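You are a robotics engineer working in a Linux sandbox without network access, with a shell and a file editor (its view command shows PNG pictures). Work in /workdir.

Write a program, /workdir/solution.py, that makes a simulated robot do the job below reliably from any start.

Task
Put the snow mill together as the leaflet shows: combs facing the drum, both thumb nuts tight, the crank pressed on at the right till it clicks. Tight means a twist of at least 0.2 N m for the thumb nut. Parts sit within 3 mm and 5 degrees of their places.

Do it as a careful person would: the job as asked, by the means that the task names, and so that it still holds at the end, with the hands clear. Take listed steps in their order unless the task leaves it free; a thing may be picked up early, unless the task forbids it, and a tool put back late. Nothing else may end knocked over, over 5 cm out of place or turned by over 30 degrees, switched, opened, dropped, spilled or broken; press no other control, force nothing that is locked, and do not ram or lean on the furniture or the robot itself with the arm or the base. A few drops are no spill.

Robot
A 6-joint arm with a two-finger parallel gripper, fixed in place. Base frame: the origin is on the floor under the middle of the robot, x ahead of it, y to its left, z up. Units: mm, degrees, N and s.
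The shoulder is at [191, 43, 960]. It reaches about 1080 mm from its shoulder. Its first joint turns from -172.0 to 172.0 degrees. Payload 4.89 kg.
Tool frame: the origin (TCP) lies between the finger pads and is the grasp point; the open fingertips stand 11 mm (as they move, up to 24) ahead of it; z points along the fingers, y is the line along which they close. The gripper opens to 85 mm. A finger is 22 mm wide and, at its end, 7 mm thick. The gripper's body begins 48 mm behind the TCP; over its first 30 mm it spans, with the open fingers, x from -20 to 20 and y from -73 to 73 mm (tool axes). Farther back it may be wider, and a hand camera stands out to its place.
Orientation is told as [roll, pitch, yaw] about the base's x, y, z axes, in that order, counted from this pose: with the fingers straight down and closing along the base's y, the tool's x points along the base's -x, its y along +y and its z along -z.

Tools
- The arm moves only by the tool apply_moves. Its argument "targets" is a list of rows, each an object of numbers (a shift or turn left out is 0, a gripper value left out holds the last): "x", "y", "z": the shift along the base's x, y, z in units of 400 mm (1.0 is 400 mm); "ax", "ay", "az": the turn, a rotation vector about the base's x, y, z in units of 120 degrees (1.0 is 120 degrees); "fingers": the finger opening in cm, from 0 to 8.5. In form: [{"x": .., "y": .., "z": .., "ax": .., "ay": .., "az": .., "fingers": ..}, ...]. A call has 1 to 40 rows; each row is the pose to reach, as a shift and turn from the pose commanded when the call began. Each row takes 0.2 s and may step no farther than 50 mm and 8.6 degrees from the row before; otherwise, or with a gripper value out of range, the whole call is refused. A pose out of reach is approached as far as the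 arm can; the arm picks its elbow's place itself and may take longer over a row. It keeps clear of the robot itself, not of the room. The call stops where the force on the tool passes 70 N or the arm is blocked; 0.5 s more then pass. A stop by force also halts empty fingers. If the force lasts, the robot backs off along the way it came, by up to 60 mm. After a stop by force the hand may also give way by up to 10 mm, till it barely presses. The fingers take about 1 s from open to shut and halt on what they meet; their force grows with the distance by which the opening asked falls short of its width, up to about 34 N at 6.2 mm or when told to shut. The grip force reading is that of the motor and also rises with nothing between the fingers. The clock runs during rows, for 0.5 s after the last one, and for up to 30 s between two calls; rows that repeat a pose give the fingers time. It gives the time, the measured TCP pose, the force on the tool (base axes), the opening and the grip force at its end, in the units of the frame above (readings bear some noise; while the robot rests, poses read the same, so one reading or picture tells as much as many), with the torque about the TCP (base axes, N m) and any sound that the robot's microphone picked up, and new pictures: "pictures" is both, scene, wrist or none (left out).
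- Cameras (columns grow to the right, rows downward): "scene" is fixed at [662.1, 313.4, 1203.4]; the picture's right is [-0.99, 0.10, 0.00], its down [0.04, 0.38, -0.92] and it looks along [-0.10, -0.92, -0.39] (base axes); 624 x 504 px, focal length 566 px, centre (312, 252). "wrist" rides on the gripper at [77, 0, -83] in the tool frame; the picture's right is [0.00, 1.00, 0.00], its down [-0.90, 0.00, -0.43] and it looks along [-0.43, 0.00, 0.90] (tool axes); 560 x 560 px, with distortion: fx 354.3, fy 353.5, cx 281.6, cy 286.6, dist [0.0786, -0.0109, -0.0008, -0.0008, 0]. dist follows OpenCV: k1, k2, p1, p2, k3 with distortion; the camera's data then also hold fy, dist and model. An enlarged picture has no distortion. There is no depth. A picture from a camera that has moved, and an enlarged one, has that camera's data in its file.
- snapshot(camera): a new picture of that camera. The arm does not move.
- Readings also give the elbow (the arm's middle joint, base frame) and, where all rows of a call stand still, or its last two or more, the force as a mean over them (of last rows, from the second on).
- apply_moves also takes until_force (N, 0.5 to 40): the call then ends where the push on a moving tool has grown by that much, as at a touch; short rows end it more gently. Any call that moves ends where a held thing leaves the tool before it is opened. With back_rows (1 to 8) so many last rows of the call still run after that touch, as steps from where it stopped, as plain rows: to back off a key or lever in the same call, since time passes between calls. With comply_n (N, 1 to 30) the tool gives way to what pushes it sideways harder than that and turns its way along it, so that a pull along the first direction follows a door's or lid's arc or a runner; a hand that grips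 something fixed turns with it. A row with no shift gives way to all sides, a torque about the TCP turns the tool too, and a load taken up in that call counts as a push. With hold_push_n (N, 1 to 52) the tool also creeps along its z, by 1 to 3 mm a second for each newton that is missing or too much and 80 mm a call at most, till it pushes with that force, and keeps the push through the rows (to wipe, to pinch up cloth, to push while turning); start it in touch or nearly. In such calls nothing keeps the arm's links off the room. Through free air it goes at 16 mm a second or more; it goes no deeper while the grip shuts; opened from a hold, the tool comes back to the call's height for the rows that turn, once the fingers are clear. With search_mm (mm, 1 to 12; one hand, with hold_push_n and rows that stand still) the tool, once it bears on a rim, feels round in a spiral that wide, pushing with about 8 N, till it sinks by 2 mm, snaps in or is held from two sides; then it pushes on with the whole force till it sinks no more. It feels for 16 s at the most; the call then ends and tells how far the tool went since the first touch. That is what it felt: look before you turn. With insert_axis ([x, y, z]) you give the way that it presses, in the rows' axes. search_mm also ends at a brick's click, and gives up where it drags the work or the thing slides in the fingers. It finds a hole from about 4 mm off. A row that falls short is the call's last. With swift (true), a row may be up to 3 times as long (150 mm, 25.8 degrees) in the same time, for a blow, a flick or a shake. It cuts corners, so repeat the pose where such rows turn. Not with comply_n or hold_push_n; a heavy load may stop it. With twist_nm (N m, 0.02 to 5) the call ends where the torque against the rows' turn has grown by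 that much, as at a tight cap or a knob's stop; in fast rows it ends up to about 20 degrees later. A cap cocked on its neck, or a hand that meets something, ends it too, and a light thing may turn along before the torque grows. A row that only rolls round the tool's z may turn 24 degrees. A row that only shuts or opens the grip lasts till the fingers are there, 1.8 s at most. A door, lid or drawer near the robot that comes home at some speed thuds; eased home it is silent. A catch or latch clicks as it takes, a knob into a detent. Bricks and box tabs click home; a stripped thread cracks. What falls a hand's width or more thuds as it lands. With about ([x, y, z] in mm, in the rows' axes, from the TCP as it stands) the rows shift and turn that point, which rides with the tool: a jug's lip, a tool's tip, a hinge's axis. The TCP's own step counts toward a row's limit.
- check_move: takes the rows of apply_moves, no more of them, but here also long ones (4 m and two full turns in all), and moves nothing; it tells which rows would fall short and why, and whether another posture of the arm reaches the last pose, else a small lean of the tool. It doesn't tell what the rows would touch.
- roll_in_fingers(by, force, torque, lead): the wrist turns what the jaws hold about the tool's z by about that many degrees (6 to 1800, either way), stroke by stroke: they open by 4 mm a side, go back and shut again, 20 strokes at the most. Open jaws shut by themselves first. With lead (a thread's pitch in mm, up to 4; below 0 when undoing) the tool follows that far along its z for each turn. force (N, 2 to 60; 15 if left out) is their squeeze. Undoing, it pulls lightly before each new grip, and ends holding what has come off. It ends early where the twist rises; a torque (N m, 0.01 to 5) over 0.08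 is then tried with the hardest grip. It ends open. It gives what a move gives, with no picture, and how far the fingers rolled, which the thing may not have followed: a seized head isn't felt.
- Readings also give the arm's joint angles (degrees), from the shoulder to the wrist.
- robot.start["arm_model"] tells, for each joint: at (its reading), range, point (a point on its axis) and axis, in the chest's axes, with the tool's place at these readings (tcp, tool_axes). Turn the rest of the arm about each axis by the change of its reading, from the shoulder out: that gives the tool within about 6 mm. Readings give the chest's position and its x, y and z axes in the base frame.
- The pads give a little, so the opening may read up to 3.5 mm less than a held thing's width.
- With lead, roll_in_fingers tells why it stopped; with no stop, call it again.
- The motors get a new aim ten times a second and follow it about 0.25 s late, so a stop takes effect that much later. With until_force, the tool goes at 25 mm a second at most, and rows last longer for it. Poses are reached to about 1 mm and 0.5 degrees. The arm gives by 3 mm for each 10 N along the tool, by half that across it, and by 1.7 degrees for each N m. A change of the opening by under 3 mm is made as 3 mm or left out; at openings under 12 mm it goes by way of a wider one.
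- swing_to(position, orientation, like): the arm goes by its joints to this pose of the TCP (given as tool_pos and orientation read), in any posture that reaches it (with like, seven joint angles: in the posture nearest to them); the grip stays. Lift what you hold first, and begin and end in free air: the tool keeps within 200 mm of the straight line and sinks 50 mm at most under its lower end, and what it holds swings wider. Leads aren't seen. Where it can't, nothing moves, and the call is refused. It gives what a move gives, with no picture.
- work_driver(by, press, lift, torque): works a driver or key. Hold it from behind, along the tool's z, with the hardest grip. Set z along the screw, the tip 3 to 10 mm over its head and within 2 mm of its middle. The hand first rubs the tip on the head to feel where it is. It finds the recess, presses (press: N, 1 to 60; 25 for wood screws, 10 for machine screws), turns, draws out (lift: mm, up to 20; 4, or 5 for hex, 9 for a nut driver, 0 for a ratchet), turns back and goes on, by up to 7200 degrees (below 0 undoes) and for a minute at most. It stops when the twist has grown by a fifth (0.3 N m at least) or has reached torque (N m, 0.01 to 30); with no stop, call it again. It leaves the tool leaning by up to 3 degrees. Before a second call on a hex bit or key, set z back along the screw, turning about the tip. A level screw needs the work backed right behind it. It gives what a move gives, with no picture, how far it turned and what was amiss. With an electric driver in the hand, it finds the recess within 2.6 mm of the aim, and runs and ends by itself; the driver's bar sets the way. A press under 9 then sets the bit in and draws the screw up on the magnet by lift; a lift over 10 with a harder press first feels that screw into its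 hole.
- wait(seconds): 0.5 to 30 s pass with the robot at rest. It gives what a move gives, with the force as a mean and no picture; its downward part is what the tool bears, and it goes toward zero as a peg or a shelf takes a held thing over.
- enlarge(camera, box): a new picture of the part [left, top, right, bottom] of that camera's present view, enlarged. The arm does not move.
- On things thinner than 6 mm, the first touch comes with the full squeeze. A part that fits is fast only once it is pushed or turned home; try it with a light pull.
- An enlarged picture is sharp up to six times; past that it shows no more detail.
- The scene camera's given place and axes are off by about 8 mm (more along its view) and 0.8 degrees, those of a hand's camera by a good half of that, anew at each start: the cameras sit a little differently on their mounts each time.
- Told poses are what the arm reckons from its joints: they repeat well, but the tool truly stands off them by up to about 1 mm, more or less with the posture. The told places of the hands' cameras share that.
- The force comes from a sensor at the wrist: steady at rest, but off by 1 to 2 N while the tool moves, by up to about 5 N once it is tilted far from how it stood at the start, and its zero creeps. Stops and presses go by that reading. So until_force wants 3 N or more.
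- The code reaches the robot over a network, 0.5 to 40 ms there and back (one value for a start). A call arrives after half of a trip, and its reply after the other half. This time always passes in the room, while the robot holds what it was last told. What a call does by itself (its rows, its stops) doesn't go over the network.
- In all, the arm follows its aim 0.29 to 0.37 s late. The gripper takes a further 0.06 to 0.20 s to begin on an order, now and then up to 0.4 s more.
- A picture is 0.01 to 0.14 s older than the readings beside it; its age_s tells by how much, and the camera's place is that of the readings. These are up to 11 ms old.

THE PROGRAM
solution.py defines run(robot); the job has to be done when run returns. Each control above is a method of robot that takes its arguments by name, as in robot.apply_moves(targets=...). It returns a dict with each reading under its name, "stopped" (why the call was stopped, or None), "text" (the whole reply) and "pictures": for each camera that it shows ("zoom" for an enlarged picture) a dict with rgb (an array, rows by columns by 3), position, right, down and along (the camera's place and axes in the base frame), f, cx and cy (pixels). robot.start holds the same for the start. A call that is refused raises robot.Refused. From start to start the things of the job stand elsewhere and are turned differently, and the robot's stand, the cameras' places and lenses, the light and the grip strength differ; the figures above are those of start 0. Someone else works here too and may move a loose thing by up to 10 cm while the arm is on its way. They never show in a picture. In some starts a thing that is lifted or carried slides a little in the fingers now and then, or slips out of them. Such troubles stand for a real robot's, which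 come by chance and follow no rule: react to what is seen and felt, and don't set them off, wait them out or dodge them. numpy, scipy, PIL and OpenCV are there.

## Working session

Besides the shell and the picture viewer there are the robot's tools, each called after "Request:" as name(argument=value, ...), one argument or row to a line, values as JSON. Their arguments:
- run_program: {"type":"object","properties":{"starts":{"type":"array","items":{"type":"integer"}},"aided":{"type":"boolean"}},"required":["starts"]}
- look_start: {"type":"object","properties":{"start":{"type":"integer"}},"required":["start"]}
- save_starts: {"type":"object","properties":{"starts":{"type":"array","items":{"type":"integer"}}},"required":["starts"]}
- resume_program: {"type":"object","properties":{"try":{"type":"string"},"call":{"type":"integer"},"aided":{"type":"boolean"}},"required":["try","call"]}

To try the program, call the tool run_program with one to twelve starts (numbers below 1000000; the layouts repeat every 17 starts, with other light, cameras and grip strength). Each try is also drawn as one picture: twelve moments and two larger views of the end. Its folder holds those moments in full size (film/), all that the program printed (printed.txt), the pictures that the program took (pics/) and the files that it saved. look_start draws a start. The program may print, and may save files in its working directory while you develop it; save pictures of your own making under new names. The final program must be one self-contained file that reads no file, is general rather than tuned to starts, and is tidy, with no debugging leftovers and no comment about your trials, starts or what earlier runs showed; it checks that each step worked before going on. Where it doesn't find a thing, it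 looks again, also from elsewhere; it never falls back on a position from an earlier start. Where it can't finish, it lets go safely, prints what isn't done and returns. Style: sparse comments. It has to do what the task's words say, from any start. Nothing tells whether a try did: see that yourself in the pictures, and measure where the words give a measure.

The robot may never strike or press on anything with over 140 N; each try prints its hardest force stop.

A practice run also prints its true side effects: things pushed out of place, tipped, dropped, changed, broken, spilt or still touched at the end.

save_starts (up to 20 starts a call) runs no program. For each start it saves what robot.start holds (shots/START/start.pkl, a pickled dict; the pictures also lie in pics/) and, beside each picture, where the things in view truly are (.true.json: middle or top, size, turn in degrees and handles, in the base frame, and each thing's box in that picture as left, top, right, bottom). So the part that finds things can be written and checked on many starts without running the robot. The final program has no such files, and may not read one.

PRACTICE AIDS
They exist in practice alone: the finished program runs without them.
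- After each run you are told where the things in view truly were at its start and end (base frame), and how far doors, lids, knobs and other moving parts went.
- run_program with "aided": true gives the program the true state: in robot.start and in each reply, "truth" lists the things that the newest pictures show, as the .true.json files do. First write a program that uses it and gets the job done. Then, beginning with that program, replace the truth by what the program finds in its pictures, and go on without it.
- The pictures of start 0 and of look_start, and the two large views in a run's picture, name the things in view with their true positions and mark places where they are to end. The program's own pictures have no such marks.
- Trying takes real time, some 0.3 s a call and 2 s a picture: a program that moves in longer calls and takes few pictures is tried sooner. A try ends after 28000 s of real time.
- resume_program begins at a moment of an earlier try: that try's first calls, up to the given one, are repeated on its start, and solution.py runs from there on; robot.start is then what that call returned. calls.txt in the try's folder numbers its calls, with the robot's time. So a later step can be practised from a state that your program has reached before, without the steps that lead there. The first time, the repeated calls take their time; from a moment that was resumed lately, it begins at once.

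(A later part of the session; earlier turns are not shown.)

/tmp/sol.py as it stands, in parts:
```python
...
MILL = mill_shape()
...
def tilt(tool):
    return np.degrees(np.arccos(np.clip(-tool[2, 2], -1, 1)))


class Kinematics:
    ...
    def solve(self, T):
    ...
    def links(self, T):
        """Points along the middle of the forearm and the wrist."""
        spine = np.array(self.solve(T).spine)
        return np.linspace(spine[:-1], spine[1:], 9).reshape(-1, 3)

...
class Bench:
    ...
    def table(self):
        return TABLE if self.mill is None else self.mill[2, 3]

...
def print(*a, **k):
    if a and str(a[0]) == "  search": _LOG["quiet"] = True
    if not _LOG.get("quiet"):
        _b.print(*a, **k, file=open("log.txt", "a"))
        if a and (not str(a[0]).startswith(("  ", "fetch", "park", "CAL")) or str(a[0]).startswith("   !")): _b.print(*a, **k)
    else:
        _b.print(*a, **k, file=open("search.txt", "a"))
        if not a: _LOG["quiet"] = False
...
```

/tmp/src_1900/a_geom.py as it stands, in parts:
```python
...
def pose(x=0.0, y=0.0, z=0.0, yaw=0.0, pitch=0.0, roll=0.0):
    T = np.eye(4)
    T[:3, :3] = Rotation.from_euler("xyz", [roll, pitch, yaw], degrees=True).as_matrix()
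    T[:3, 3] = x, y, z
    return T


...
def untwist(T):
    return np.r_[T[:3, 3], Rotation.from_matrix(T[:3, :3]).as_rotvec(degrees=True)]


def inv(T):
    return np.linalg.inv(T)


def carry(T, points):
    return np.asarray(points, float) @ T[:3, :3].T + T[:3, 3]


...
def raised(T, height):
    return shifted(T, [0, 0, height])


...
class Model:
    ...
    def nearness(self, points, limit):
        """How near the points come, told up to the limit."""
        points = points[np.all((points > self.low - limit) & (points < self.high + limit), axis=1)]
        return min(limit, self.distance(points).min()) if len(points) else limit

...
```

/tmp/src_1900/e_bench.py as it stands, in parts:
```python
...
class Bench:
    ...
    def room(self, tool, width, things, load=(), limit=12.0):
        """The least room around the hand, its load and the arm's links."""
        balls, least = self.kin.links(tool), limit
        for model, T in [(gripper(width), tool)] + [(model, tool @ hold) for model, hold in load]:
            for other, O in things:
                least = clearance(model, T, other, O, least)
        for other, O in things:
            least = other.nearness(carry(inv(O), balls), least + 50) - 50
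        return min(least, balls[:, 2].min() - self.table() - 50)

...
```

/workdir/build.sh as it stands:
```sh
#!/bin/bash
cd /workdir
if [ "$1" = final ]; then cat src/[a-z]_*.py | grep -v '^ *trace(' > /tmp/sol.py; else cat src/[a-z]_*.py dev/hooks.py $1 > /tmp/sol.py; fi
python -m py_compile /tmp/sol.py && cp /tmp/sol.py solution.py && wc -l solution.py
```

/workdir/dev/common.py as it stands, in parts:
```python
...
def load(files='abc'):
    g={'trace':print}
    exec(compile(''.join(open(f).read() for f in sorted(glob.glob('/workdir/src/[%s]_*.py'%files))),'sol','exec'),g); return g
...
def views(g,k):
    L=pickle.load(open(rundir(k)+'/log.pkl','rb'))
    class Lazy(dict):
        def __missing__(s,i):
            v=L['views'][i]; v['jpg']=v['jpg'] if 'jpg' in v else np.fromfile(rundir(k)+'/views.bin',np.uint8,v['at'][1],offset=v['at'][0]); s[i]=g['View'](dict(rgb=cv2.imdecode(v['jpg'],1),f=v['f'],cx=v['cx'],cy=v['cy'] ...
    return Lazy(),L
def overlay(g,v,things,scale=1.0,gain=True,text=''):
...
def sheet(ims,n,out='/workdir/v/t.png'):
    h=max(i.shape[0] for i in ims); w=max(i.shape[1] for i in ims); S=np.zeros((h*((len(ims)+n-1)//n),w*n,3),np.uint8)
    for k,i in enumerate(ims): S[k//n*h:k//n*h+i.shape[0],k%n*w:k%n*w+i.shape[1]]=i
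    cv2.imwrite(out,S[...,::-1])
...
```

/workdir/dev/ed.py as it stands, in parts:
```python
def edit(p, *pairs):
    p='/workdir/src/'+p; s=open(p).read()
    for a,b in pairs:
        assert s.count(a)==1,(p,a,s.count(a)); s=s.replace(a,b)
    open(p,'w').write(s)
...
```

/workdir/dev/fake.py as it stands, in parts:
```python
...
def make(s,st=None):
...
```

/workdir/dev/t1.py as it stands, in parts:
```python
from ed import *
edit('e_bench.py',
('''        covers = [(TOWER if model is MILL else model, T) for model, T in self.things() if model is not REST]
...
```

```bash
cd /workdir; for s in 1 6 9 12; do echo == $s; grep -v "review\|cannot pass" runs/053_start$s/log.txt | cut -c1-170 | head -48; done
```

```text
== 1
CAL [ 378.03 -647.    739.48    0.06    0.08 -135.  ] [-0.03  0.43 -1.19  0.   -0.08  0.02] 0.7877228500696014
--- lid
park lid [-160.   55.   42.   79.   79.  -62.] 17.9 50 [ 0.  0. 18.] 82
  locate lid 0.92 [-0.45 -0.17  0.62 -0.01 -0.   -0.05]
  grip lid 82.1 82 [-0.1 -0.5 -0.7]
  regard [0.53 0.83 0.74 0.74] [ 0.3  -0.02  0.3   0.16  0.85 -0.2 ] [-1.42 -1.84  2.2 ]
  == step 0 call 98 view 20
  clumps [array([-131.,   38.,    0.]), array([-129.,  -25.,    0.])]
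park lid [-172.    4.   32.  159.   42.  -49.] 15.0 17 [ 0.  0. 18.] 82
  locate lid 0.85 [-0.23  0.12 -0.29 -0.   -0.01  0.04]
  grip lid 82.1 82 [0.1 0.2 2.4]
  regard [0.53 0.85 0.76 0.59] [-0.57  0.06 -0.38  0.27 -0.09  0.27] [ 0.19 -0.75 -1.37]
park lid [-188.   -4.   20.   -9.   33.   29.] 28.5 56 [ 0.  0. 18.] 82
  locate lid 0.85 [ 0.62 -0.   -0.06 -0.14  0.01 -0.2 ]
  grip lid 82.1 82 [-1.3 -0.8  4. ]
  regard [0.53 0.76 0.86 0.53] [-0.69  0.05  0.22  0.15  1.82 -0.06] [-1.11 -1.38  2.38]
fetch lid 5.8 28 37.6
  locate lid 0.46 [-1.13  3.99 -0.76 -0.88  0.    1.29]
   ! the lid is no longer there (call 186, view 31)
  clumps [array([-180.,   10.,    0.]), array([-224.,   -2.,    0.])]
fetch lid 2.6 15 37.6
  locate lid 0.85 [-0.03  0.27 -0.03 -0.   -0.01 -0.05]
  grip lid 21.6 21.6 [ 0.6 -0.5 -0.8]
  regard [0.53 0.95 0.75 0.75] [ 0.11  0.14 -0.7   0.37 -0.53 -0.41] [ 0.37  0.05 -1.16]
OK lid 251
  regard [0.53 0.85 0.85 0.78] [ 0.03 -0.08  0.28  0.05  0.29 -0.19] [-0.23 -0.3  -0.38]
--- screen
park screen [ 232.  -73.   44.  -60. -103.   81.] 17.5 50 [ 0.  0. 18.] 11.2
  locate screen 0.77 [-0.98 -0.16 -0.45  0.   -0.    0.69]
  grip screen 12.0 11.2 [-0.9 -0.2  0.9]
  regard [0.47 0.69 0.64 0.5 ] [ 0.1   0.03 -0.84 -0.3   0.56 -0.03] [-1.33 -1.32  1.85]
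  == step 1 call 288 view 46
  clumps [array([150., -94.,   0.])]
  clumps [array([ 113., -135.,   11.])]
  clumps [array([ 113., -136.,   11.])]
  clumps [array([ 114., -134.,   11.])]
  clumps [array([ 114., -136.,   11.])]
  clumps [array([ 114., -137.,   11.])]
park screen [ 238. -100.   36.  -43.   43.  -82.] 29.5 45 [ 0.  0. 18.] 11.2
  locate screen 0.81 [-0.09 -0.04 -0.6  -0.05 -0.04 -0.09]
  grip screen 12.0 11.2 [-1.2 -1.3  2.6]
  regard [0.47 0.89 0.8  0.73] [-0.64  0.07  0.04 -0.4   0.64 -0.03] [-1.16 -1.73  0.69]
fetch screen 11.0 25 27.2
  locate screen 0.05 [ 2.12 -1.21 -1.74  0.    0.   -0.  ]
   ! the screen is no longer there (call 565, view 107)
  clumps [array([147., -94.,   0.]), array([229., -92.,   0.])]
  clumps [array([ 114., -139.,   11.])]
fetch screen 4.2 15 27.2
== 6
CAL [ 590.77 -434.91  739.2     0.1    -0.03 -134.95] [ 0.47  4.38  4.35  0.45  0.09 -0.24] 0.7996264964356808
--- lid
park lid [-172.   13.   42.  103.   60.  -81.] 17.7 50 [ 0.  0. 18.] 82
  locate lid 0.93 [-0.22 -0.33  0.17 -0.01 -0.    0.16]
  grip lid 81.9 82 [0.6 1.4 2.1]
  regard [0.53 0.26 0.72 0.67] [ 2.8   0.23  3.22 -0.12  3.42 -0.18] [ 1.06  1.41 -2.83]
   ~ 148.3 99 {'hardest press of base, trunk or arm so far': '74 N'}
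   ~ 149.7 100 {'hardest press of base, trunk or arm so far': '74 N'}
   ~ 150.9 101 {'hardest press of base, trunk or arm so far': '74 N'}
   ! the arm stopped short: out of reach (call 101, view 21)
NO lid the arm stopped short: out of reach
--- screen
park screen [-180.  -87.   44.   -0. -142.  111.] 17.4 50 [ 0.  0. 18.] 11.2
   ~ 158.2 103 {'hardest press of base, trunk or arm so far': '74 N'}
   ~ 159.3 104 {'hardest press of base, trunk or arm so far': '74 N'}
   ~ 160.3 105 {'hardest press of base, trunk or arm so far': '74 N'}
  locate screen 0.53 [ 1.04  0.69  0.    0.   -0.    0.07]
   ~ 162.3 107 {'hardest press of base, trunk or arm so far': '74 N'}
   ~ 165.6 108 {'hardest press of base, trunk or arm so far': '74 N'}
   ~ 166.5 109 {'hardest press of base, trunk or arm so far': '74 N'}
   ~ 167.4 110 {'hardest press of base, trunk or arm so far': '74 N'}
   ~ 168.3 111 {'hardest press of base, trunk or arm so far': '74 N'}
   ~ 169.2 112 {'hardest press of base, trunk or arm so far': '74 N'}
   ~ 172.3 113 {'hardest press of base, trunk or arm so far': '74 N'}
   ~ 173.2 114 {'hardest press of base, trunk or arm so far': '74 N'}
   ~ 174.1 115 {'hardest press of base, trunk or arm so far': '74 N'}
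   ~ 175.0 116 {'hardest press of base, trunk or arm so far': '74 N'}
   ~ 175.9 117 {'hardest press of base, trunk or arm so far': '74 N'}
   ~ 177.6 118 {'hardest press of base, trunk or arm so far': '74 N'}
  grip screen 12.2 11.2 [ 0.8  2.1 -0.2]
   ~ 179.1 119 {'hardest press of base, trunk or arm so far': '74 N'}
   ~ 180.2 120 {'hardest press of base, trunk or arm so far': '74 N'}
   ~ 186.0 122 {'hardest press of base, trunk or arm so far': '74 N'}
   ~ 187.0 123 {'hardest press of base, trunk or arm so far': '74 N'}
  regard [0.47 0.81 0.73 0.67] [ 0.68 -0.01 -0.87 -0.03  0.11  0.02] [ 0.15  0.64 -3.48]
   ~ 190.0 125 {'hardest press of base, trunk or arm so far': '74 N'}
   ~ 192.6 126 {'hardest press of base, trunk or arm so far': '74 N'}
   ~ 193.9 127 {'hardest press of base, trunk or arm so far': '74 N'}
   ~ 195.2 128 {'hardest press of base, trunk or arm so far': '74 N'}
   ~ 196.7 129 {'hardest press of base, trunk or arm so far': '74 N'}
  == step 0 call 129 view 23
   ~ 199.0 130 {'hardest press of base, trunk or arm so far': '74 N'}
   ~ 203.0 132 {'hardest press of base, trunk or arm so far': '74 N'}
   ~ 204.0 133 {'hardest press of base, trunk or arm so far': '74 N'}
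   ~ 206.3 136 {'hardest press of base, trunk or arm so far': '74 N'}
   ~ 207.3 137 {'hardest press of base, trunk or arm so far': '74 N'}
  clumps [array([-154.,  -29.,    0.]), array([-178., -168.,    0.])]
   ~ 213.5 140 {'hardest press of base, trunk or arm so far': '74 N'}
== 9
CAL [ 307.67 -576.29  739.51    0.06   -0.01 -135.05] [ 2.06  0.98 -4.85 -0.08  0.35 -0.12] 0.8099911017410325
--- lid
park lid [225. -80.  42.   0. 104.   0.] 18.6 50 [ 0.  0. 18.] 82
  locate lid 0.92 [-0.04  0.32  0.15 -0.01 -0.    0.07]
  grip lid 82.1 82 [0.  0.5 1.4]
  regard [0.53 0.79 0.7  0.69] [-0.09 -0.04 -0.02 -0.1   0.47  0.13] [ 0.75  1.26 -1.18]
  == step 0 call 108 view 21
  clumps [array([255., -76.,   0.])]
   ! no way to bring the lid to the mill (call 185, view 39)
   ! no way to bring the lid to the mill (call 194, view 41)
   ! no way to bring the lid to the mill (call 203, view 43)
   ! no way to bring the lid to the mill (call 212, view 45)
   ! no way to bring the lid to the mill (call 221, view 47)
   ! no way to bring the lid to the mill (call 230, view 49)
   ! no way to bring the lid to the mill (call 239, view 51)
   ! no way to bring the lid to the mill (call 248, view 53)
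   ! no way to bring the lid to the mill (call 257, view 55)
   ! no way to bring the lid to the mill (call 266, view 57)
   ! no way to bring the lid to the mill (call 275, view 59)
   ! no way to bring the lid to the mill (call 284, view 61)
NO lid no way to bring the lid to the mill
--- screen
could not overturn screen
--- drawer
park drawer [-154.  -40.   44.  -69.  -69.   69.] 30.6 36 [ 0.  0. 18.] 2.8
  locate drawer 0.83 [-0.16  0.02 -0.2  -0.   -0.   -0.21]
  grip drawer 3.2 2.8 [0.5 1.9 0.4]
  regard [0.47 0.77 0.73 0.48] [-0.13  0.04 -0.15  0.04  0.74 -0.06] [-1.84  0.3   0.63]
park drawer [-175.  -12.   52.   47.  174.    0.] 24.1 45 [ 0.  0. 18.] 12
  locate drawer 0.07 [-3.41  0.    2.26 -0.    6.   -0.  ]
   ! the drawer is no longer there (call 317, view 64)
NO drawer the drawer is no longer there
cpu 299
== 12
CAL [ 661.31 -576.04  739.      0.12    0.06 -134.9 ] [ 2.03  4.47  1.01  0.6  -0.17 -0.  ] 0.8101504607269662
--- lid
park lid [ 253. -132.   42.  125.   33.  -97.] 17.5 50 [ 0.  0. 18.] 82
  locate lid 0.94 [-0.78  0.44  0.56  0.    0.01  0.09]
  grip lid 82.0 82 [0.1 0.6 0.3]
  regard [0.53 0.74 0.66 0.48] [ 0.37 -0.01 -0.3  -0.06  0.34  0.07] [ 0.28 -0.94 -1.34]
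  == step 0 call 101 view 21
  clumps [array([ 259., -171.,    0.]), array([ 202., -191.,    0.])]
park lid [200. -71.  32. 108. 108. -33.] 14.8 17 [ 0.  0. 18.] 82
  locate lid 0.74 [ 0.02 -2.07 -0.16 -0.    0.    0.07]
  grip lid 82.0 82 [ 0.5 -0.9  0.7]
  regard [0.53 0.45 0.67 0.43] [ 0.09 -0.03 -0.96  0.11  2.47  0.26] [-0.83  0.34 -0.63]
park lid [ 249. -120.   20.  -53.    0.  172.] 30.1 56 [ 0.  0. 18.] 82
  locate lid 0.76 [ 0.29 -0.4  -0.41 -0.15  0.01 -0.22]
  grip lid 82.0 82 [ 0.  -0.8 -1.1]
  regard [0.53 0.82 0.74 0.44] [ 0.19 -0.02  0.19  0.14  1.48  0.05] [-0.42  0.42 -1.73]
fetch lid 5.9 28 37.6
  locate lid 0.15 [ 1.77  0.4   1.19 -1.12  0.    1.66]
   ! the lid is no longer there (call 224, view 40)
  clumps [array([ 248., -120.,   -0.]), array([ 203., -111.,    0.])]
fetch lid 0.0 0 37.6
  locate lid 0.91 [ 0.32  0.01 -0.08 -0.   -0.    0.07]
  grip lid 21.6 21.6 [ 0.  -0.4  0.4]
  regard [0.53 0.8  0.74 0.69] [ 0.1   0.09 -0.59  0.21 -0.29 -0.08] [-0.49 -0.8  -0.47]
OK lid 273
  regard [0.53 0.82 0.78 0.71] [ 0.05  0.01  0.05  0.03 -0.11  0.06] [ 0.21 -0.25 -0.57]
--- screen
could not overturn screen
--- drawer
park drawer [ 200.  -14.   44.   -0. -127.  127.] 17.9 36 [ 0.  0. 18.] 12
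  locate drawer 0.85 [ 0.1  -0.17  0.4  -0.   -0.   -0.1 ]
  grip drawer 12.0 12 [-0.6 -1.  -1. ]
  regard [0.47 0.7  0.63 0.61] [-0.26 -0.1   0.69 -0.15  0.11  0.02] [-0.23 -0.54 -2.06]
could not overturn drawer
cpu 148
```

```bash
cd /workdir; grep -A1 "search screen" runs/053_start1/search.txt | grep -v "^--" | paste - - | cut -c1-150 | tail -32; sed -n 92,103p runs/053_start6/calls.txt; ls runs/053_start6/film
```

```text
  search screen 6 [[0.84 0.46 0.4  0.4  0.38]	 [1.   1.   1.   1.   1.  ]]
  search screen 2 [[ 0.65  0.36  0.31  0.3   0.28]	 [-0.92 -0.98 -0.98  1.   -0.98]]
  search screen 4 [[ 0.59  0.54  0.4   0.27  0.26]	 [-0.92  0.92 -0.92 -0.92  0.92]]
  search screen 4 [[ 0.71  0.62  0.62  0.58  0.32]	 [-0.92 -0.92 -0.92  0.92  0.92]]
  search screen 2 [[ 0.52  0.52  0.5   0.5   0.33]	 [ 1.    1.   -0.98 -0.98 -0.98]]
  search screen 4 [[ 0.6   0.6   0.6   0.56  0.36]	 [ 0.97  0.97  0.97  0.98 -0.98]]
  search screen 4 [[ 0.08  0.08  0.07  0.07  0.07]	 [ 0.97  1.   -0.98  1.   -0.78]]
  search screen 4 [[0.12 0.12 0.12 0.12 0.11]	 [1.   1.   1.   1.   1.  ]]
  search screen 4 [[0.12 0.12 0.12 0.11 0.11]	 [1.   1.   1.   1.   1.  ]]
92 129.7 s apply_moves
93 130.8 s apply_moves
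94 131.8 s check_move
95 139.0 s apply_moves
96 140.0 s wait
97 140.0 s enlarge
98 144.8 s apply_moves
99 148.3 s apply_moves
100 149.7 s apply_moves
101 150.9 s apply_moves
102 152.1 s check_move
103 158.2 s apply_moves
00_0s.png
01_19s.png
02_45s.png
03_87s.png
04_110s.png
05_139s.png
06_176s.png
07_220s.png
08_302s.png
09_424s.png
10_533s.png
11_636s.png
```

View /workdir/runs/053_start6/film.png

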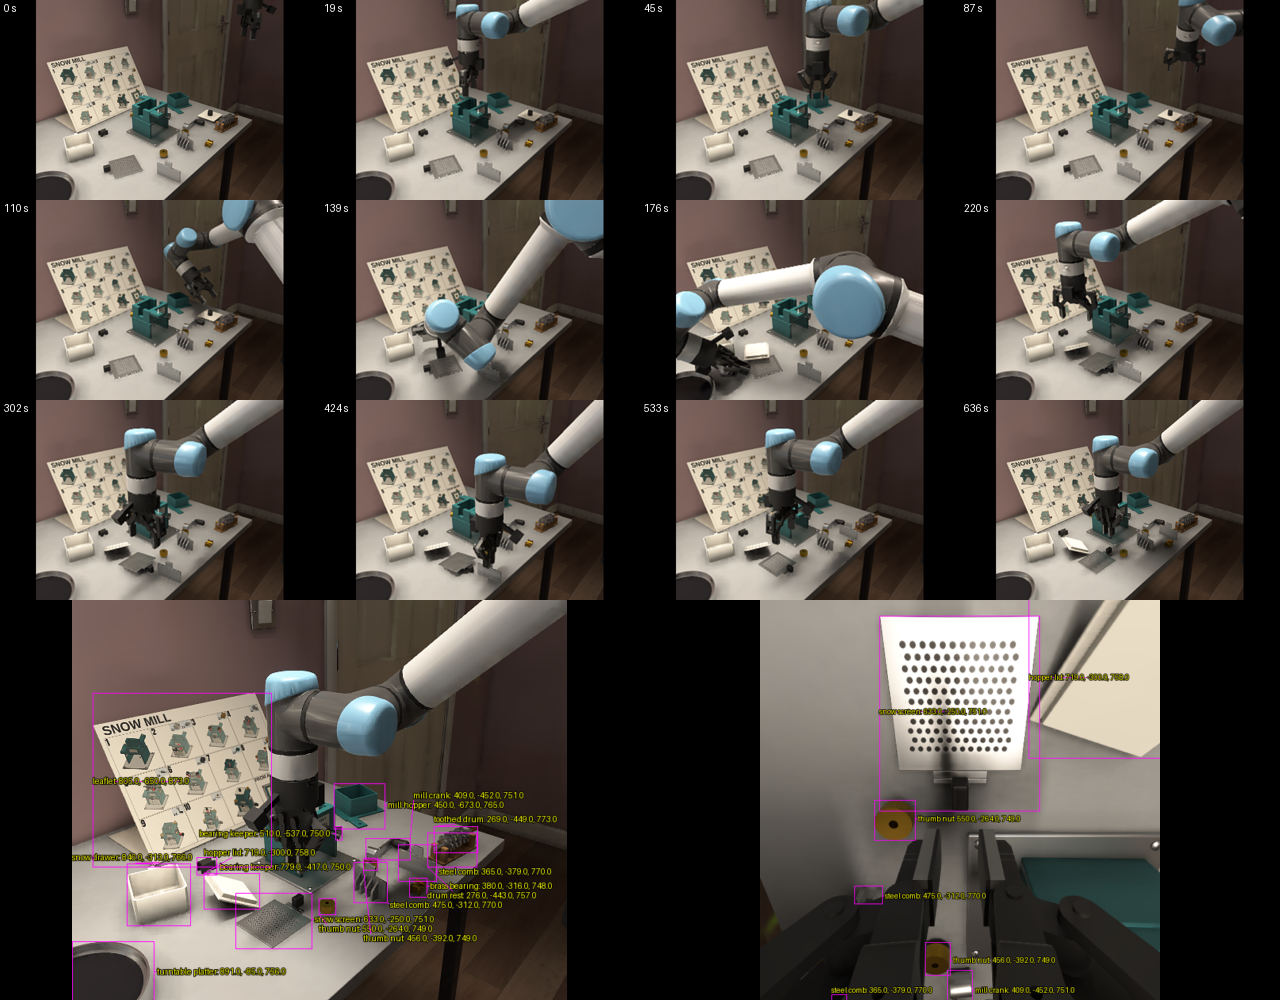

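```bash
cd /workdir/dev; cat > /tmp/c1.py <<'E'
from fake import *
V,L=views(g,'053_start6')
st=L['states'][0]; j=make(6,st)
T=L['views'][20]['tool']; print(untwist(T),tilt(T),j.kin.solve(T))
for dz in (0,20,30,37,42):
    U=raised(T,-dz); b=j.kin.links(U)
    print(dz,'table',round(b[:,2].min()-j.table()-50,1),[(p.kind.name,round(p.kind.model.nearness(carry(inv(p.pose),b),200)-50,1)) for p in j.parts if p.kind.model.nearness(carry(inv(p.pose),b),200)<90], round(MILL.nearness(carry(inv(j.mill),b),200)-50,1))
for p in j.parts: print(p.kind.name,p.pose[:3,3])
E
cp /tmp/c1.py c1.py; ./py c1.py; grep -n "nearness" -A14 ../src/a_geom.py | head -60; ls ../runs/053_start6/; cat ../runs/053_start6/printed.txt | head
```

```text
[ 715.9  -301.3   830.1    80.06  104.62  -40.55] 53.80006386935334 Posture(swing=np.float64(-23.1671596599501), roll=np.float64(36.773890909157195), spare=array([290.37, 351.7 , 920.93]), spine=[array([ 352.36, -124.95, 1241.89]), array([ 541.8 , -206.01,  908.38]), array([ 531.96, -229.  ,  908.38]), array([594.52, -82.82, 908.38]), array([576.99, -75.32, 892.21]), array([ 664.6 , -112.81,  973.07]), array([659.31, -93.34, 987.84]), array([ 685.79, -190.67,  914.01])])
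0 table 103.0 [('comb', np.float64(3.4))] 46.4
20 table 83.0 [('comb', np.float64(2.5))] 46.5
30 table 73.0 [('comb', np.float64(-4.3))] 46.5
37 table 66.0 [('comb', np.float64(-9.1))] 46.5
42 table 61.0 [('comb', np.float64(-12.5))] 46.5
hopper [ 450.17 -673.57  740.36]
lid [ 723.26 -323.7   789.07]
drawer [ 842.03 -304.01  739.63]
drum rest [ 275.64 -442.91  739.03]
drum [ 276.07 -443.86  771.88]
crank [ 452.23 -447.12  750.1 ]
comb [ 543.82 -157.34  739.47]
comb [ 468.97 -316.55  739.02]
thumb nut [ 456.11 -392.71  739.36]
thumb nut [ 550.59 -265.17  739.36]
bearing [ 668.52 -573.53  739.29]
bearing [ 380.27 -316.11  739.44]
keeper [ 509.68 -537.83  739.35]
keeper [ 778.77 -417.78  739.69]
149:    def nearness(self, points, limit):
150-        """How near the points come, told up to the limit."""
151-        points = points[np.all((points > self.low - limit) & (points < self.high + limit), axis=1)]
152-        return min(limit, self.distance(points).min()) if len(points) else limit
153-
154-    def hides(self, points, eye, slack=-0.12):
155-        """Which points are hidden from the eye, both in the model's frame."""
156-        hidden = np.zeros(len(points), bool)
157-        rays, reach = unit(eye - points), np.linalg.norm(eye - points, axis=1)
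158-        for s in (s for s in self.solids if not s.clear):
159-            rate = rays @ s.normals.T
160-            t = (s.offsets + slack - points @ s.normals.T) / np.where(np.abs(rate) < 1e-9, 1e-9, rate)
161-            enter = np.where(rate <= -1e-9, t, 0).max(1)
162-            leave = np.where(rate > -1e-9, t, np.inf).min(1)
163-            hidden |= np.maximum(enter, 0) < np.minimum(leave, reach)
--
179:    return a.nearness(carry(inv(T), b.frame), b.nearness(carry(T, a.frame), limit))
calls.txt
film
film.png
log.pkl
log.txt
pics
printed.txt
search.txt
solution.py
views.bin
--- lid
   ! the arm stopped short: out of reach (call 101, view 21)
NO lid the arm stopped short: out of reach
--- screen
   ! the screen is no longer there (call 269, view 46)
OK screen 320
--- drawer
could not overturn drawer
cpu 151
```

View /workdir/runs/053_start6/film/05_139s.png

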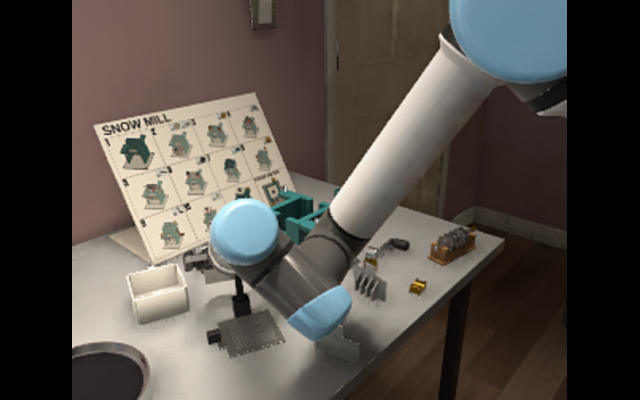

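```bash
cd /workdir; sed -n '/--- screen/,/OK screen/p' runs/053_start1/log.txt | grep -v "cannot pass" | awk '!/review/ || $3<0.45 || ($2=="thumb" && $4<0.5)' | cut -c1-130 | head -40; grep -A1 "search" runs/053_start1/search.txt | grep -v "^--" | paste - - | cut -c1-120 | tail -42 | head -24; cd dev; cat > c2.py <<'E'
from common import *
g=load('a-z'); V,L=views(g,'053_start1')
sheet([overlay(g,V[i],[],0.55,text=str(i)) for i in (45,46,47,48,49,50,52,54,56,58,60,62)],4,'/workdir/v/t.png')
E
./py c2.py
```

```text
--- screen
park screen [ 232.  -73.   44.  -60. -103.   81.] 17.5 50 [ 0.  0. 18.] 11.2
  locate screen 0.77 [-0.98 -0.16 -0.45  0.   -0.    0.69]
  grip screen 12.0 11.2 [-0.9 -0.2  0.9]
  regard [0.47 0.69 0.64 0.5 ] [ 0.1   0.03 -0.84 -0.3   0.56 -0.03] [-1.33 -1.32  1.85]
  == step 1 call 288 view 46
  review crank 0.04 [ 0.65  2.2   0.02 -0.17  0.08 -4.  ]
  clumps [array([150., -94.,   0.])]
  clumps [array([ 113., -135.,   11.])]
  clumps [array([ 113., -136.,   11.])]
  clumps [array([ 114., -134.,   11.])]
  clumps [array([ 114., -136.,   11.])]
  review drum 0.38 [-0.08 -0.09 -0.18 -0.   -0.    0.15]
  clumps [array([ 114., -137.,   11.])]
park screen [ 238. -100.   36.  -43.   43.  -82.] 29.5 45 [ 0.  0. 18.] 11.2
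  locate screen 0.81 [-0.09 -0.04 -0.6  -0.05 -0.04 -0.09]
  grip screen 12.0 11.2 [-1.2 -1.3  2.6]
  regard [0.47 0.89 0.8  0.73] [-0.64  0.07  0.04 -0.4   0.64 -0.03] [-1.16 -1.73  0.69]
fetch screen 11.0 25 27.2
  locate screen 0.05 [ 2.12 -1.21 -1.74  0.    0.   -0.  ]
   ! the screen is no longer there (call 565, view 107)
  clumps [array([147., -94.,   0.]), array([229., -92.,   0.])]
  clumps [array([ 114., -139.,   11.])]
fetch screen 4.2 15 27.2
  locate screen 0.68 [-0.1   0.03  0.04  0.    0.01 -0.01]
  grip screen 12.0 11.2 [-0.6 -0.4 -0.7]
  regard [0.47 0.7  0.64 0.58] [-0.34  0.04  0.03  0.26 -0.17 -0.02] [-0.61 -0.69 -1.42]
OK screen 716
  search hopper 6 [[0.77 0.77 0.4  0.38 0.38]	 [1.   1.   1.   1.   1.  ]]
  search lid 6 [[0.94 0.33 0.31 0.24 0.24]	 [1.   1.   1.   1.   1.  ]]
  search drawer 6 [[0.86 0.86 0.86 0.41 0.41]	 [1.   1.   1.   1.   1.  ]]
  search screen 6 [[0.84 0.46 0.4  0.4  0.38]	 [1.   1.   1.   1.   1.  ]]
  search drum rest 6 [[0.49 0.31 0.27 0.27 0.26]	 [1.   1.   1.   1.   1.  ]]
  search drum 6 [[0.45 0.44 0.31 0.31 0.22]	 [1.   1.   1.   1.   1.  ]]
  search crank 6 [[0.58 0.58 0.32 0.29 0.26]	 [1.   1.   1.   1.   1.  ]]
  search comb 6 [[0.55 0.55 0.55 0.46 0.46]	 [1.   1.   1.   1.   1.  ]]
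  search thumb nut 6 [[0.89 0.87 0.34 0.32 0.3 ]	 [1.   1.   1.   1.   1.  ]]
  search bearing 6 [[0.63 0.59 0.58 0.24 0.24]	 [1.   1.   1.   1.   1.  ]]
  search keeper 6 [[0.56 0.56 0.56 0.27 0.26]	 [1.   1.   1.   1.   1.  ]]
  search lid 2 [[ 0.8   0.8   0.8   0.79  0.7 ]	 [-1.   -1.   -1.   -1.   -1.  ]]
  search lid 4 [[ 0.8   0.8   0.8   0.8   0.71]	 [-1.   -1.   -1.   -1.   -1.  ]]
  search lid 2 [[ 0.67  0.51  0.48  0.46  0.46]	 [ 1.   -0.99 -1.   -1.   -1.  ]]
  search lid 4 [[0.76 0.76 0.76 0.76 0.76]	 [0.96 0.96 0.96 0.96 0.96]]
  search lid 4 [[0.79 0.79 0.79 0.79 0.79]	 [0.96 0.96 0.96 0.96 0.96]]
  search screen 2 [[ 0.65  0.36  0.31  0.3   0.28]	 [-0.92 -0.98 -0.98  1.   -0.98]]
  search screen 4 [[ 0.59  0.54  0.4   0.27  0.26]	 [-0.92  0.92 -0.92 -0.92  0.92]]
  search screen 4 [[ 0.71  0.62  0.62  0.58  0.32]	 [-0.92 -0.92 -0.92  0.92  0.92]]
  search crank 2 [[ 0.37  0.37  0.36  0.36  0.35]	 [-1.   -1.   -1.   -1.   -1.  ]]
  search crank 4 [[ 0.06  0.05  0.05  0.04  0.04]	 [-0.41 -0.15  1.    0.24 -0.25]]
  search crank 4 [[ 0.4   0.4   0.38  0.36  0.36]	 [-1.   -1.   -1.    1.   -1.  ]]
  search crank 4 [[ 0.2   0.18  0.1   0.1   0.09]	 [ 1.    1.    1.    1.   -1.  ]]
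  search crank 6 [[ 0.5   0.31  0.3   0.26  0.26]	 [-1.    1.   -1.   -1.   -1.  ]]
```

View /workdir/v/t.png

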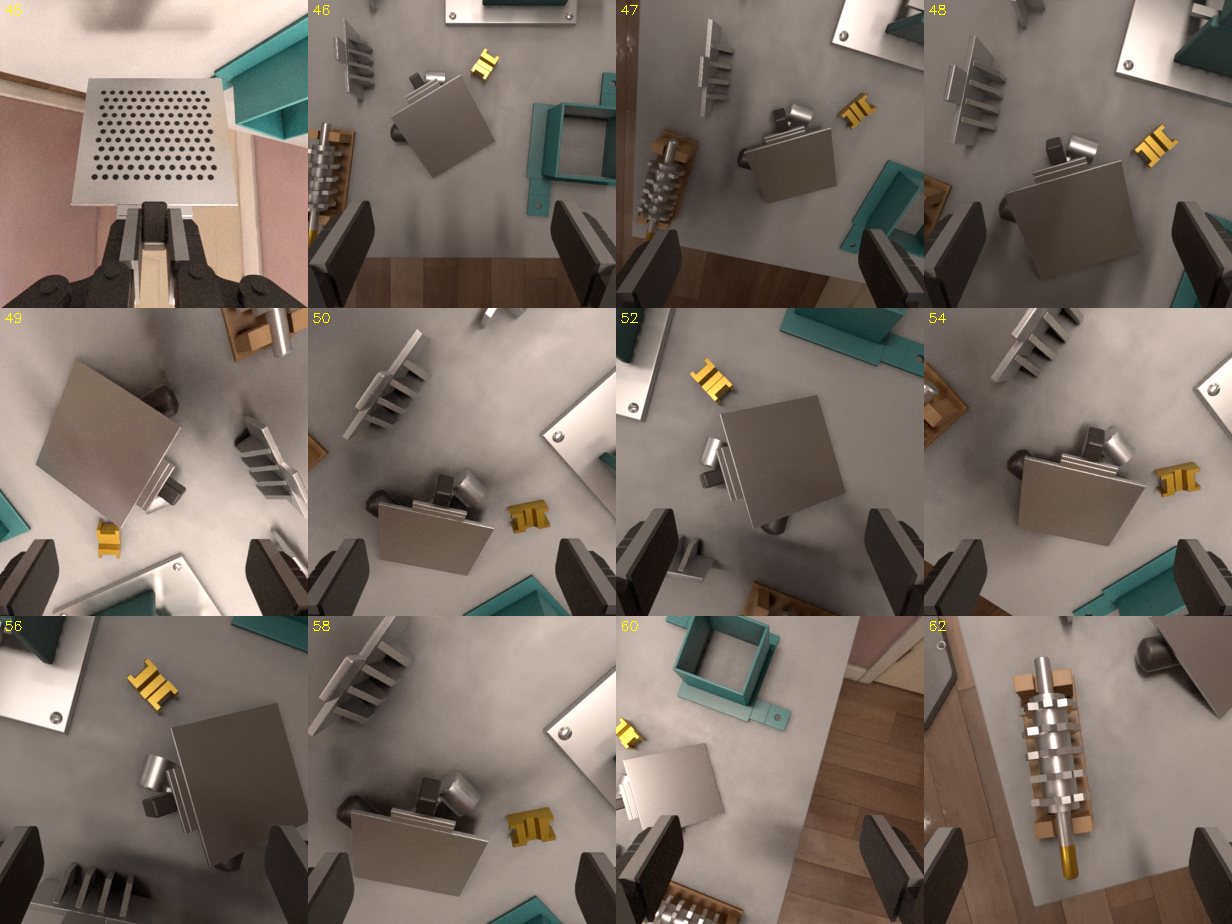

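```bash
cd /workdir/dev; cat > /tmp/e.py <<'E'
from ed import edit
edit('e_bench.py',('''        """The least room around the hand, its load and the arm's links."""
        balls, least = self.kin.links(tool), limit
''','''        """The least room around the hand, its load and the arm's links, which swing farther as the hand leans."""
        balls, radius, least = self.kin.links(tool), 50 + tilt(tool) / 4, limit
'''),('''            least = other.nearness(carry(inv(O), balls), least + 50) - 50
        return min(least, balls[:, 2].min() - self.table() - 50)''','''            least = other.nearness(carry(inv(O), balls), least + radius) - radius
        return min(least, balls[:, 2].min() - self.table() - radius)'''))
E
./py /tmp/e.py; timeout 280 ./py fallen2.py 0 6 hopper:2 lid:3 screen:2 2>&1 | cut -c1-200
```

```text
0/0 hopper att2 [156.  76.] 14 s; park hopper ; park hopper 
1/1 hopper att2 [190.  59.] 14 s; park hopper ; park hopper 
2/2 hopper att2 [152.  50.] 13 s; park hopper ; park hopper 
3/3 hopper att2 [282.  66.] 20 s; park hopper ; park hopper 
4/4 hopper att2 [236. 126.] 11 s; FAIL hopper Failed('no way to bring the hopper to the mill') ['drop_in', 'fetch', 'arrange']
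5/5 hopper att2 [149.  59.] 14 s; park hopper ; park hopper 
0/0 lid att3 [223. -59.] 20 s; park lid ; park lid ; TIP
2/2 lid att3 [158. -46.] 17 s; park lid ; park lid ; TIP
1/1 lid att3 [246. -83.] 29 s; park lid ; park lid ; TIP
4/4 lid att3 [284. -26.] 11 s; park lid ; park lid ; TIP
3/3 lid att3 [ 150. -122.] 32 s; park lid ; park lid ; TIP
5/5 lid att3 [248. -99.] 25 s; park lid ; park lid ; TIP
1/1 screen att2 [-179. -177.] 6 s; park screen ; TIP; park bearing 
0/0 screen att2 [-221. -120.] 12 s; park screen ; park screen ; TIP; park keeper 
3/3 screen att2 [-208.  -64.] 5 s; park keeper ; park screen ; TIP
2/2 screen att2 [-313. -180.] 9 s; park screen ; TIP; park bearing 
4/4 screen att2 [-180.  -23.] 7 s; park screen ; park screen ; TIP
5/5 screen att2 [-297.  -71.] 12 s; park screen ; TIP; park bearing 
0.9444444444444444
```

```bash
cd /workdir/dev; cat fallen.py; cd ..; ./build.sh final; awk 'length>120' solution.py | wc -l; grep -n "trace\|print(\|_tb\|open(" solution.py; python -m pyflakes solution.py 2>&1 | head
```

```text
# planner test: a part of some kind has fallen at random places and attitudes
from fake import *
def one(s,seed,names):
    rng=np.random.default_rng(seed); L=pickle.load(open(rundir(f'start{s}')+'/log.pkl','rb')) if 0 else None
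    st=ALL[s]; idx={'bearing':(2,3),'comb':(4,5),'keeper':(7,8),'thumb nut':(10,11),'drum':(6,),'crank':(12,),'lid':(13,),'hopper':(9,),'screen':(1,),'drawer':(0,)}
    name=names[rng.integers(len(names))]; k=idx[name][-1]
    j=stub(make(s,st[k])); part=[p for p in j.loose() if p.kind.name==name][0]; kind=part.kind
    while True:
        a=rng.integers(len(kind.attitudes[1:])); xy=carry(inv(j.mill),part.pose[:3,3])[:2]*rng.uniform(.5,1)+rng.normal(0,30,2)
        T=j.mill@pose(*xy,0,rng.uniform(0,360))@kind.attitudes[1:][a]
        if all(clearance(kind.model,T,*t,5)>1 for t in j.things([part])) and xy[1]>-250: break
    part.pose=T; steps=list(j.steps()); j.steps=lambda:steps[:k+1]
    return trial(j,f'{s}/{seed} {name} att{a} {xy.round()}',k)
ALL={}
for r in sorted(glob.glob('/workdir/runs/02[35]_*')):
    st=pickle.load(open(r+'/log.pkl','rb'))['states']
    if len(st)>=14 and len(st[0]['parts'])==15: ALL[int(r.split('start')[1])]=st
if __name__=='__main__':
    for seed in range(int(sys.argv[1]),int(sys.argv[2])): one(sorted(ALL)[seed%len(ALL)],seed,sys.argv[3].split(','))
2055 solution.py
0
2042:                print("While withdrawing:", failure)
2054:        print(f"Stopped: {failure}. Not fitted:", ", ".join(name for name, *_ in to_do))
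python3.13: No module named pyflakes
```

```bash
cd /workdir/dev; cp -r ../src /tmp/src_1955; (timeout 500 ./py fallen.py 0 40 "bearing,comb,keeper,thumb nut" > /tmp/fall_new.txt 2>&1 &)
```

```text
(no output)
```

Request:
run_program(
  starts=[172,173],
)

```text
start 172: the program ran to its end; ended at 1538 s after 916 calls; force stops 0; side effects: none; picture: runs/054_start172/film.png
truly, at the start (base frame, mm): snow screen middle [556.0, -205.0, 751.0], turned -46.0 degrees; snow drawer middle [684.0, -353.0, 766.0], turned 18.0 degrees; brass bearing middle [298.0, -414.0, 748.0], turned 21.0 degrees; bearing keeper middle [603.0, -425.0, 750.0], turned -49.0 degrees; steel comb middle [445.0, -351.0, 770.0], turned -31.0 degrees; brass bearing middle [631.0, -239.0, 748.0], turned 152.0 degrees; bearing keeper middle [494.0, -291.0, 750.0], turned -47.0 degrees; steel comb middle [357.0, -375.0, 770.0], turned -11.0 degrees; toothed drum middle [129.0, -581.0, 773.0], turned 129.0 degrees; mill hopper middle [367.0, -799.0, 765.0], turned -61.0 degrees; hopper lid middle [252.0, -697.0, 756.0], turned -138.0 degrees; thumb nut middle [417.0, -424.0, 749.0], turned 77.0 degrees; thumb nut middle [372.0, -488.0, 749.0], turned -3.0 degrees; mill crank middle [358.0, -614.0, 751.0], turned -132.0 degrees; speed knob middle [778.0, 35.0, 750.0], turned 45.0 degrees; turntable platter middle [785.0, -191.0, 756.0], turned 45.0 degrees
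truly, at the end (base frame, mm): snow screen middle [476.0, -532.0, 817.0], turned -135.0 degrees; snow drawer middle [477.0, -535.0, 772.0], turned -135.0 degrees; brass bearing middle [452.0, -574.0, 832.0], turned -135.0 degrees; bearing keeper middle [452.0, -574.0, 850.0], turned 45.0 degrees; toothed drum middle [478.0, -547.0, 840.0], turned 135.0 degrees; mill hopper middle [484.0, -540.0, 885.0], turned 45.0 degrees; hopper lid middle [484.0, -540.0, 918.0], turned -135.0 degrees; thumb nut middle [456.0, -459.0, 873.0], turned 165.0 degrees; thumb nut middle [513.0, -623.0, 873.0], turned -14.0 degrees; mill crank middle [420.0, -606.0, 808.0], turned -44.0 degrees; leaflet middle [706.0, -645.0, 873.0], turned -143.0 degrees
truly, parts that move: light switch rocker turns from -7 (shut) to 7 (open) degrees: 7 at the start, 7 to 7 on the way, 7 at the end

start 173: the program ran to its end; ended at 1480 s after 854 calls; force stops 0; side effects: none; picture: runs/054_start173/film.png
truly, at the start (base frame, mm): snow screen middle [586.0, -295.0, 751.0], turned -153.0 degrees; snow drawer middle [655.0, -488.0, 766.0], turned -76.0 degrees; brass bearing middle [779.0, -539.0, 748.0], turned -148.0 degrees; bearing keeper middle [515.0, -365.0, 750.0], turned 54.0 degrees; steel comb middle [380.0, -428.0, 770.0], turned -122.0 degrees; brass bearing middle [466.0, -307.0, 748.0], turned -112.0 degrees; bearing keeper middle [644.0, -646.0, 750.0], turned -159.0 degrees; steel comb middle [302.0, -491.0, 770.0], turned -179.0 degrees; toothed drum middle [200.0, -570.0, 773.0], turned 133.0 degrees; mill hopper middle [419.0, -773.0, 765.0], turned 118.0 degrees; hopper lid middle [239.0, -699.0, 756.0], turned -130.0 degrees; thumb nut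 middle [526.0, -434.0, 749.0], turned 69.0 degrees; thumb nut middle [464.0, -398.0, 749.0], turned 175.0 degrees; mill crank middle [350.0, -624.0, 751.0], turned -131.0 degrees; turntable platter middle [820.0, -226.0, 756.0], turned 45.0 degrees
truly, at the end (base frame, mm): snow screen middle [512.0, -567.0, 817.0], turned -135.0 degrees; snow drawer middle [513.0, -569.0, 772.0], turned -135.0 degrees; brass bearing middle [553.0, -543.0, 832.0], turned -135.0 degrees; bearing keeper middle [553.0, -544.0, 850.0], turned -135.0 degrees; toothed drum middle [514.0, -581.0, 840.0], turned 135.0 degrees; mill hopper middle [519.0, -576.0, 885.0], turned -135.0 degrees; hopper lid middle [520.0, -576.0, 918.0], turned -135.0 degrees; thumb nut middle [491.0, -494.0, 873.0], turned 66.0 degrees; thumb nut middle [548.0, -658.0, 873.0], turned 141.0 degrees; mill crank middle [456.0, -641.0, 808.0], turned -44.0 degrees; leaflet middle [767.0, -743.0, 873.0], turned -136.0 degrees
truly, parts that move: light switch rocker turns from -7 (shut) to 7 (open) degrees: 7 at the start, 7 to 7 on the way, 7 at the end
```

```bash
grep -c . /tmp/fall_new.txt; grep FAIL /tmp/fall_new.txt | cut -c1-220; cp /workdir/solution.py /tmp/solution_054.py
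```

```text
39
```

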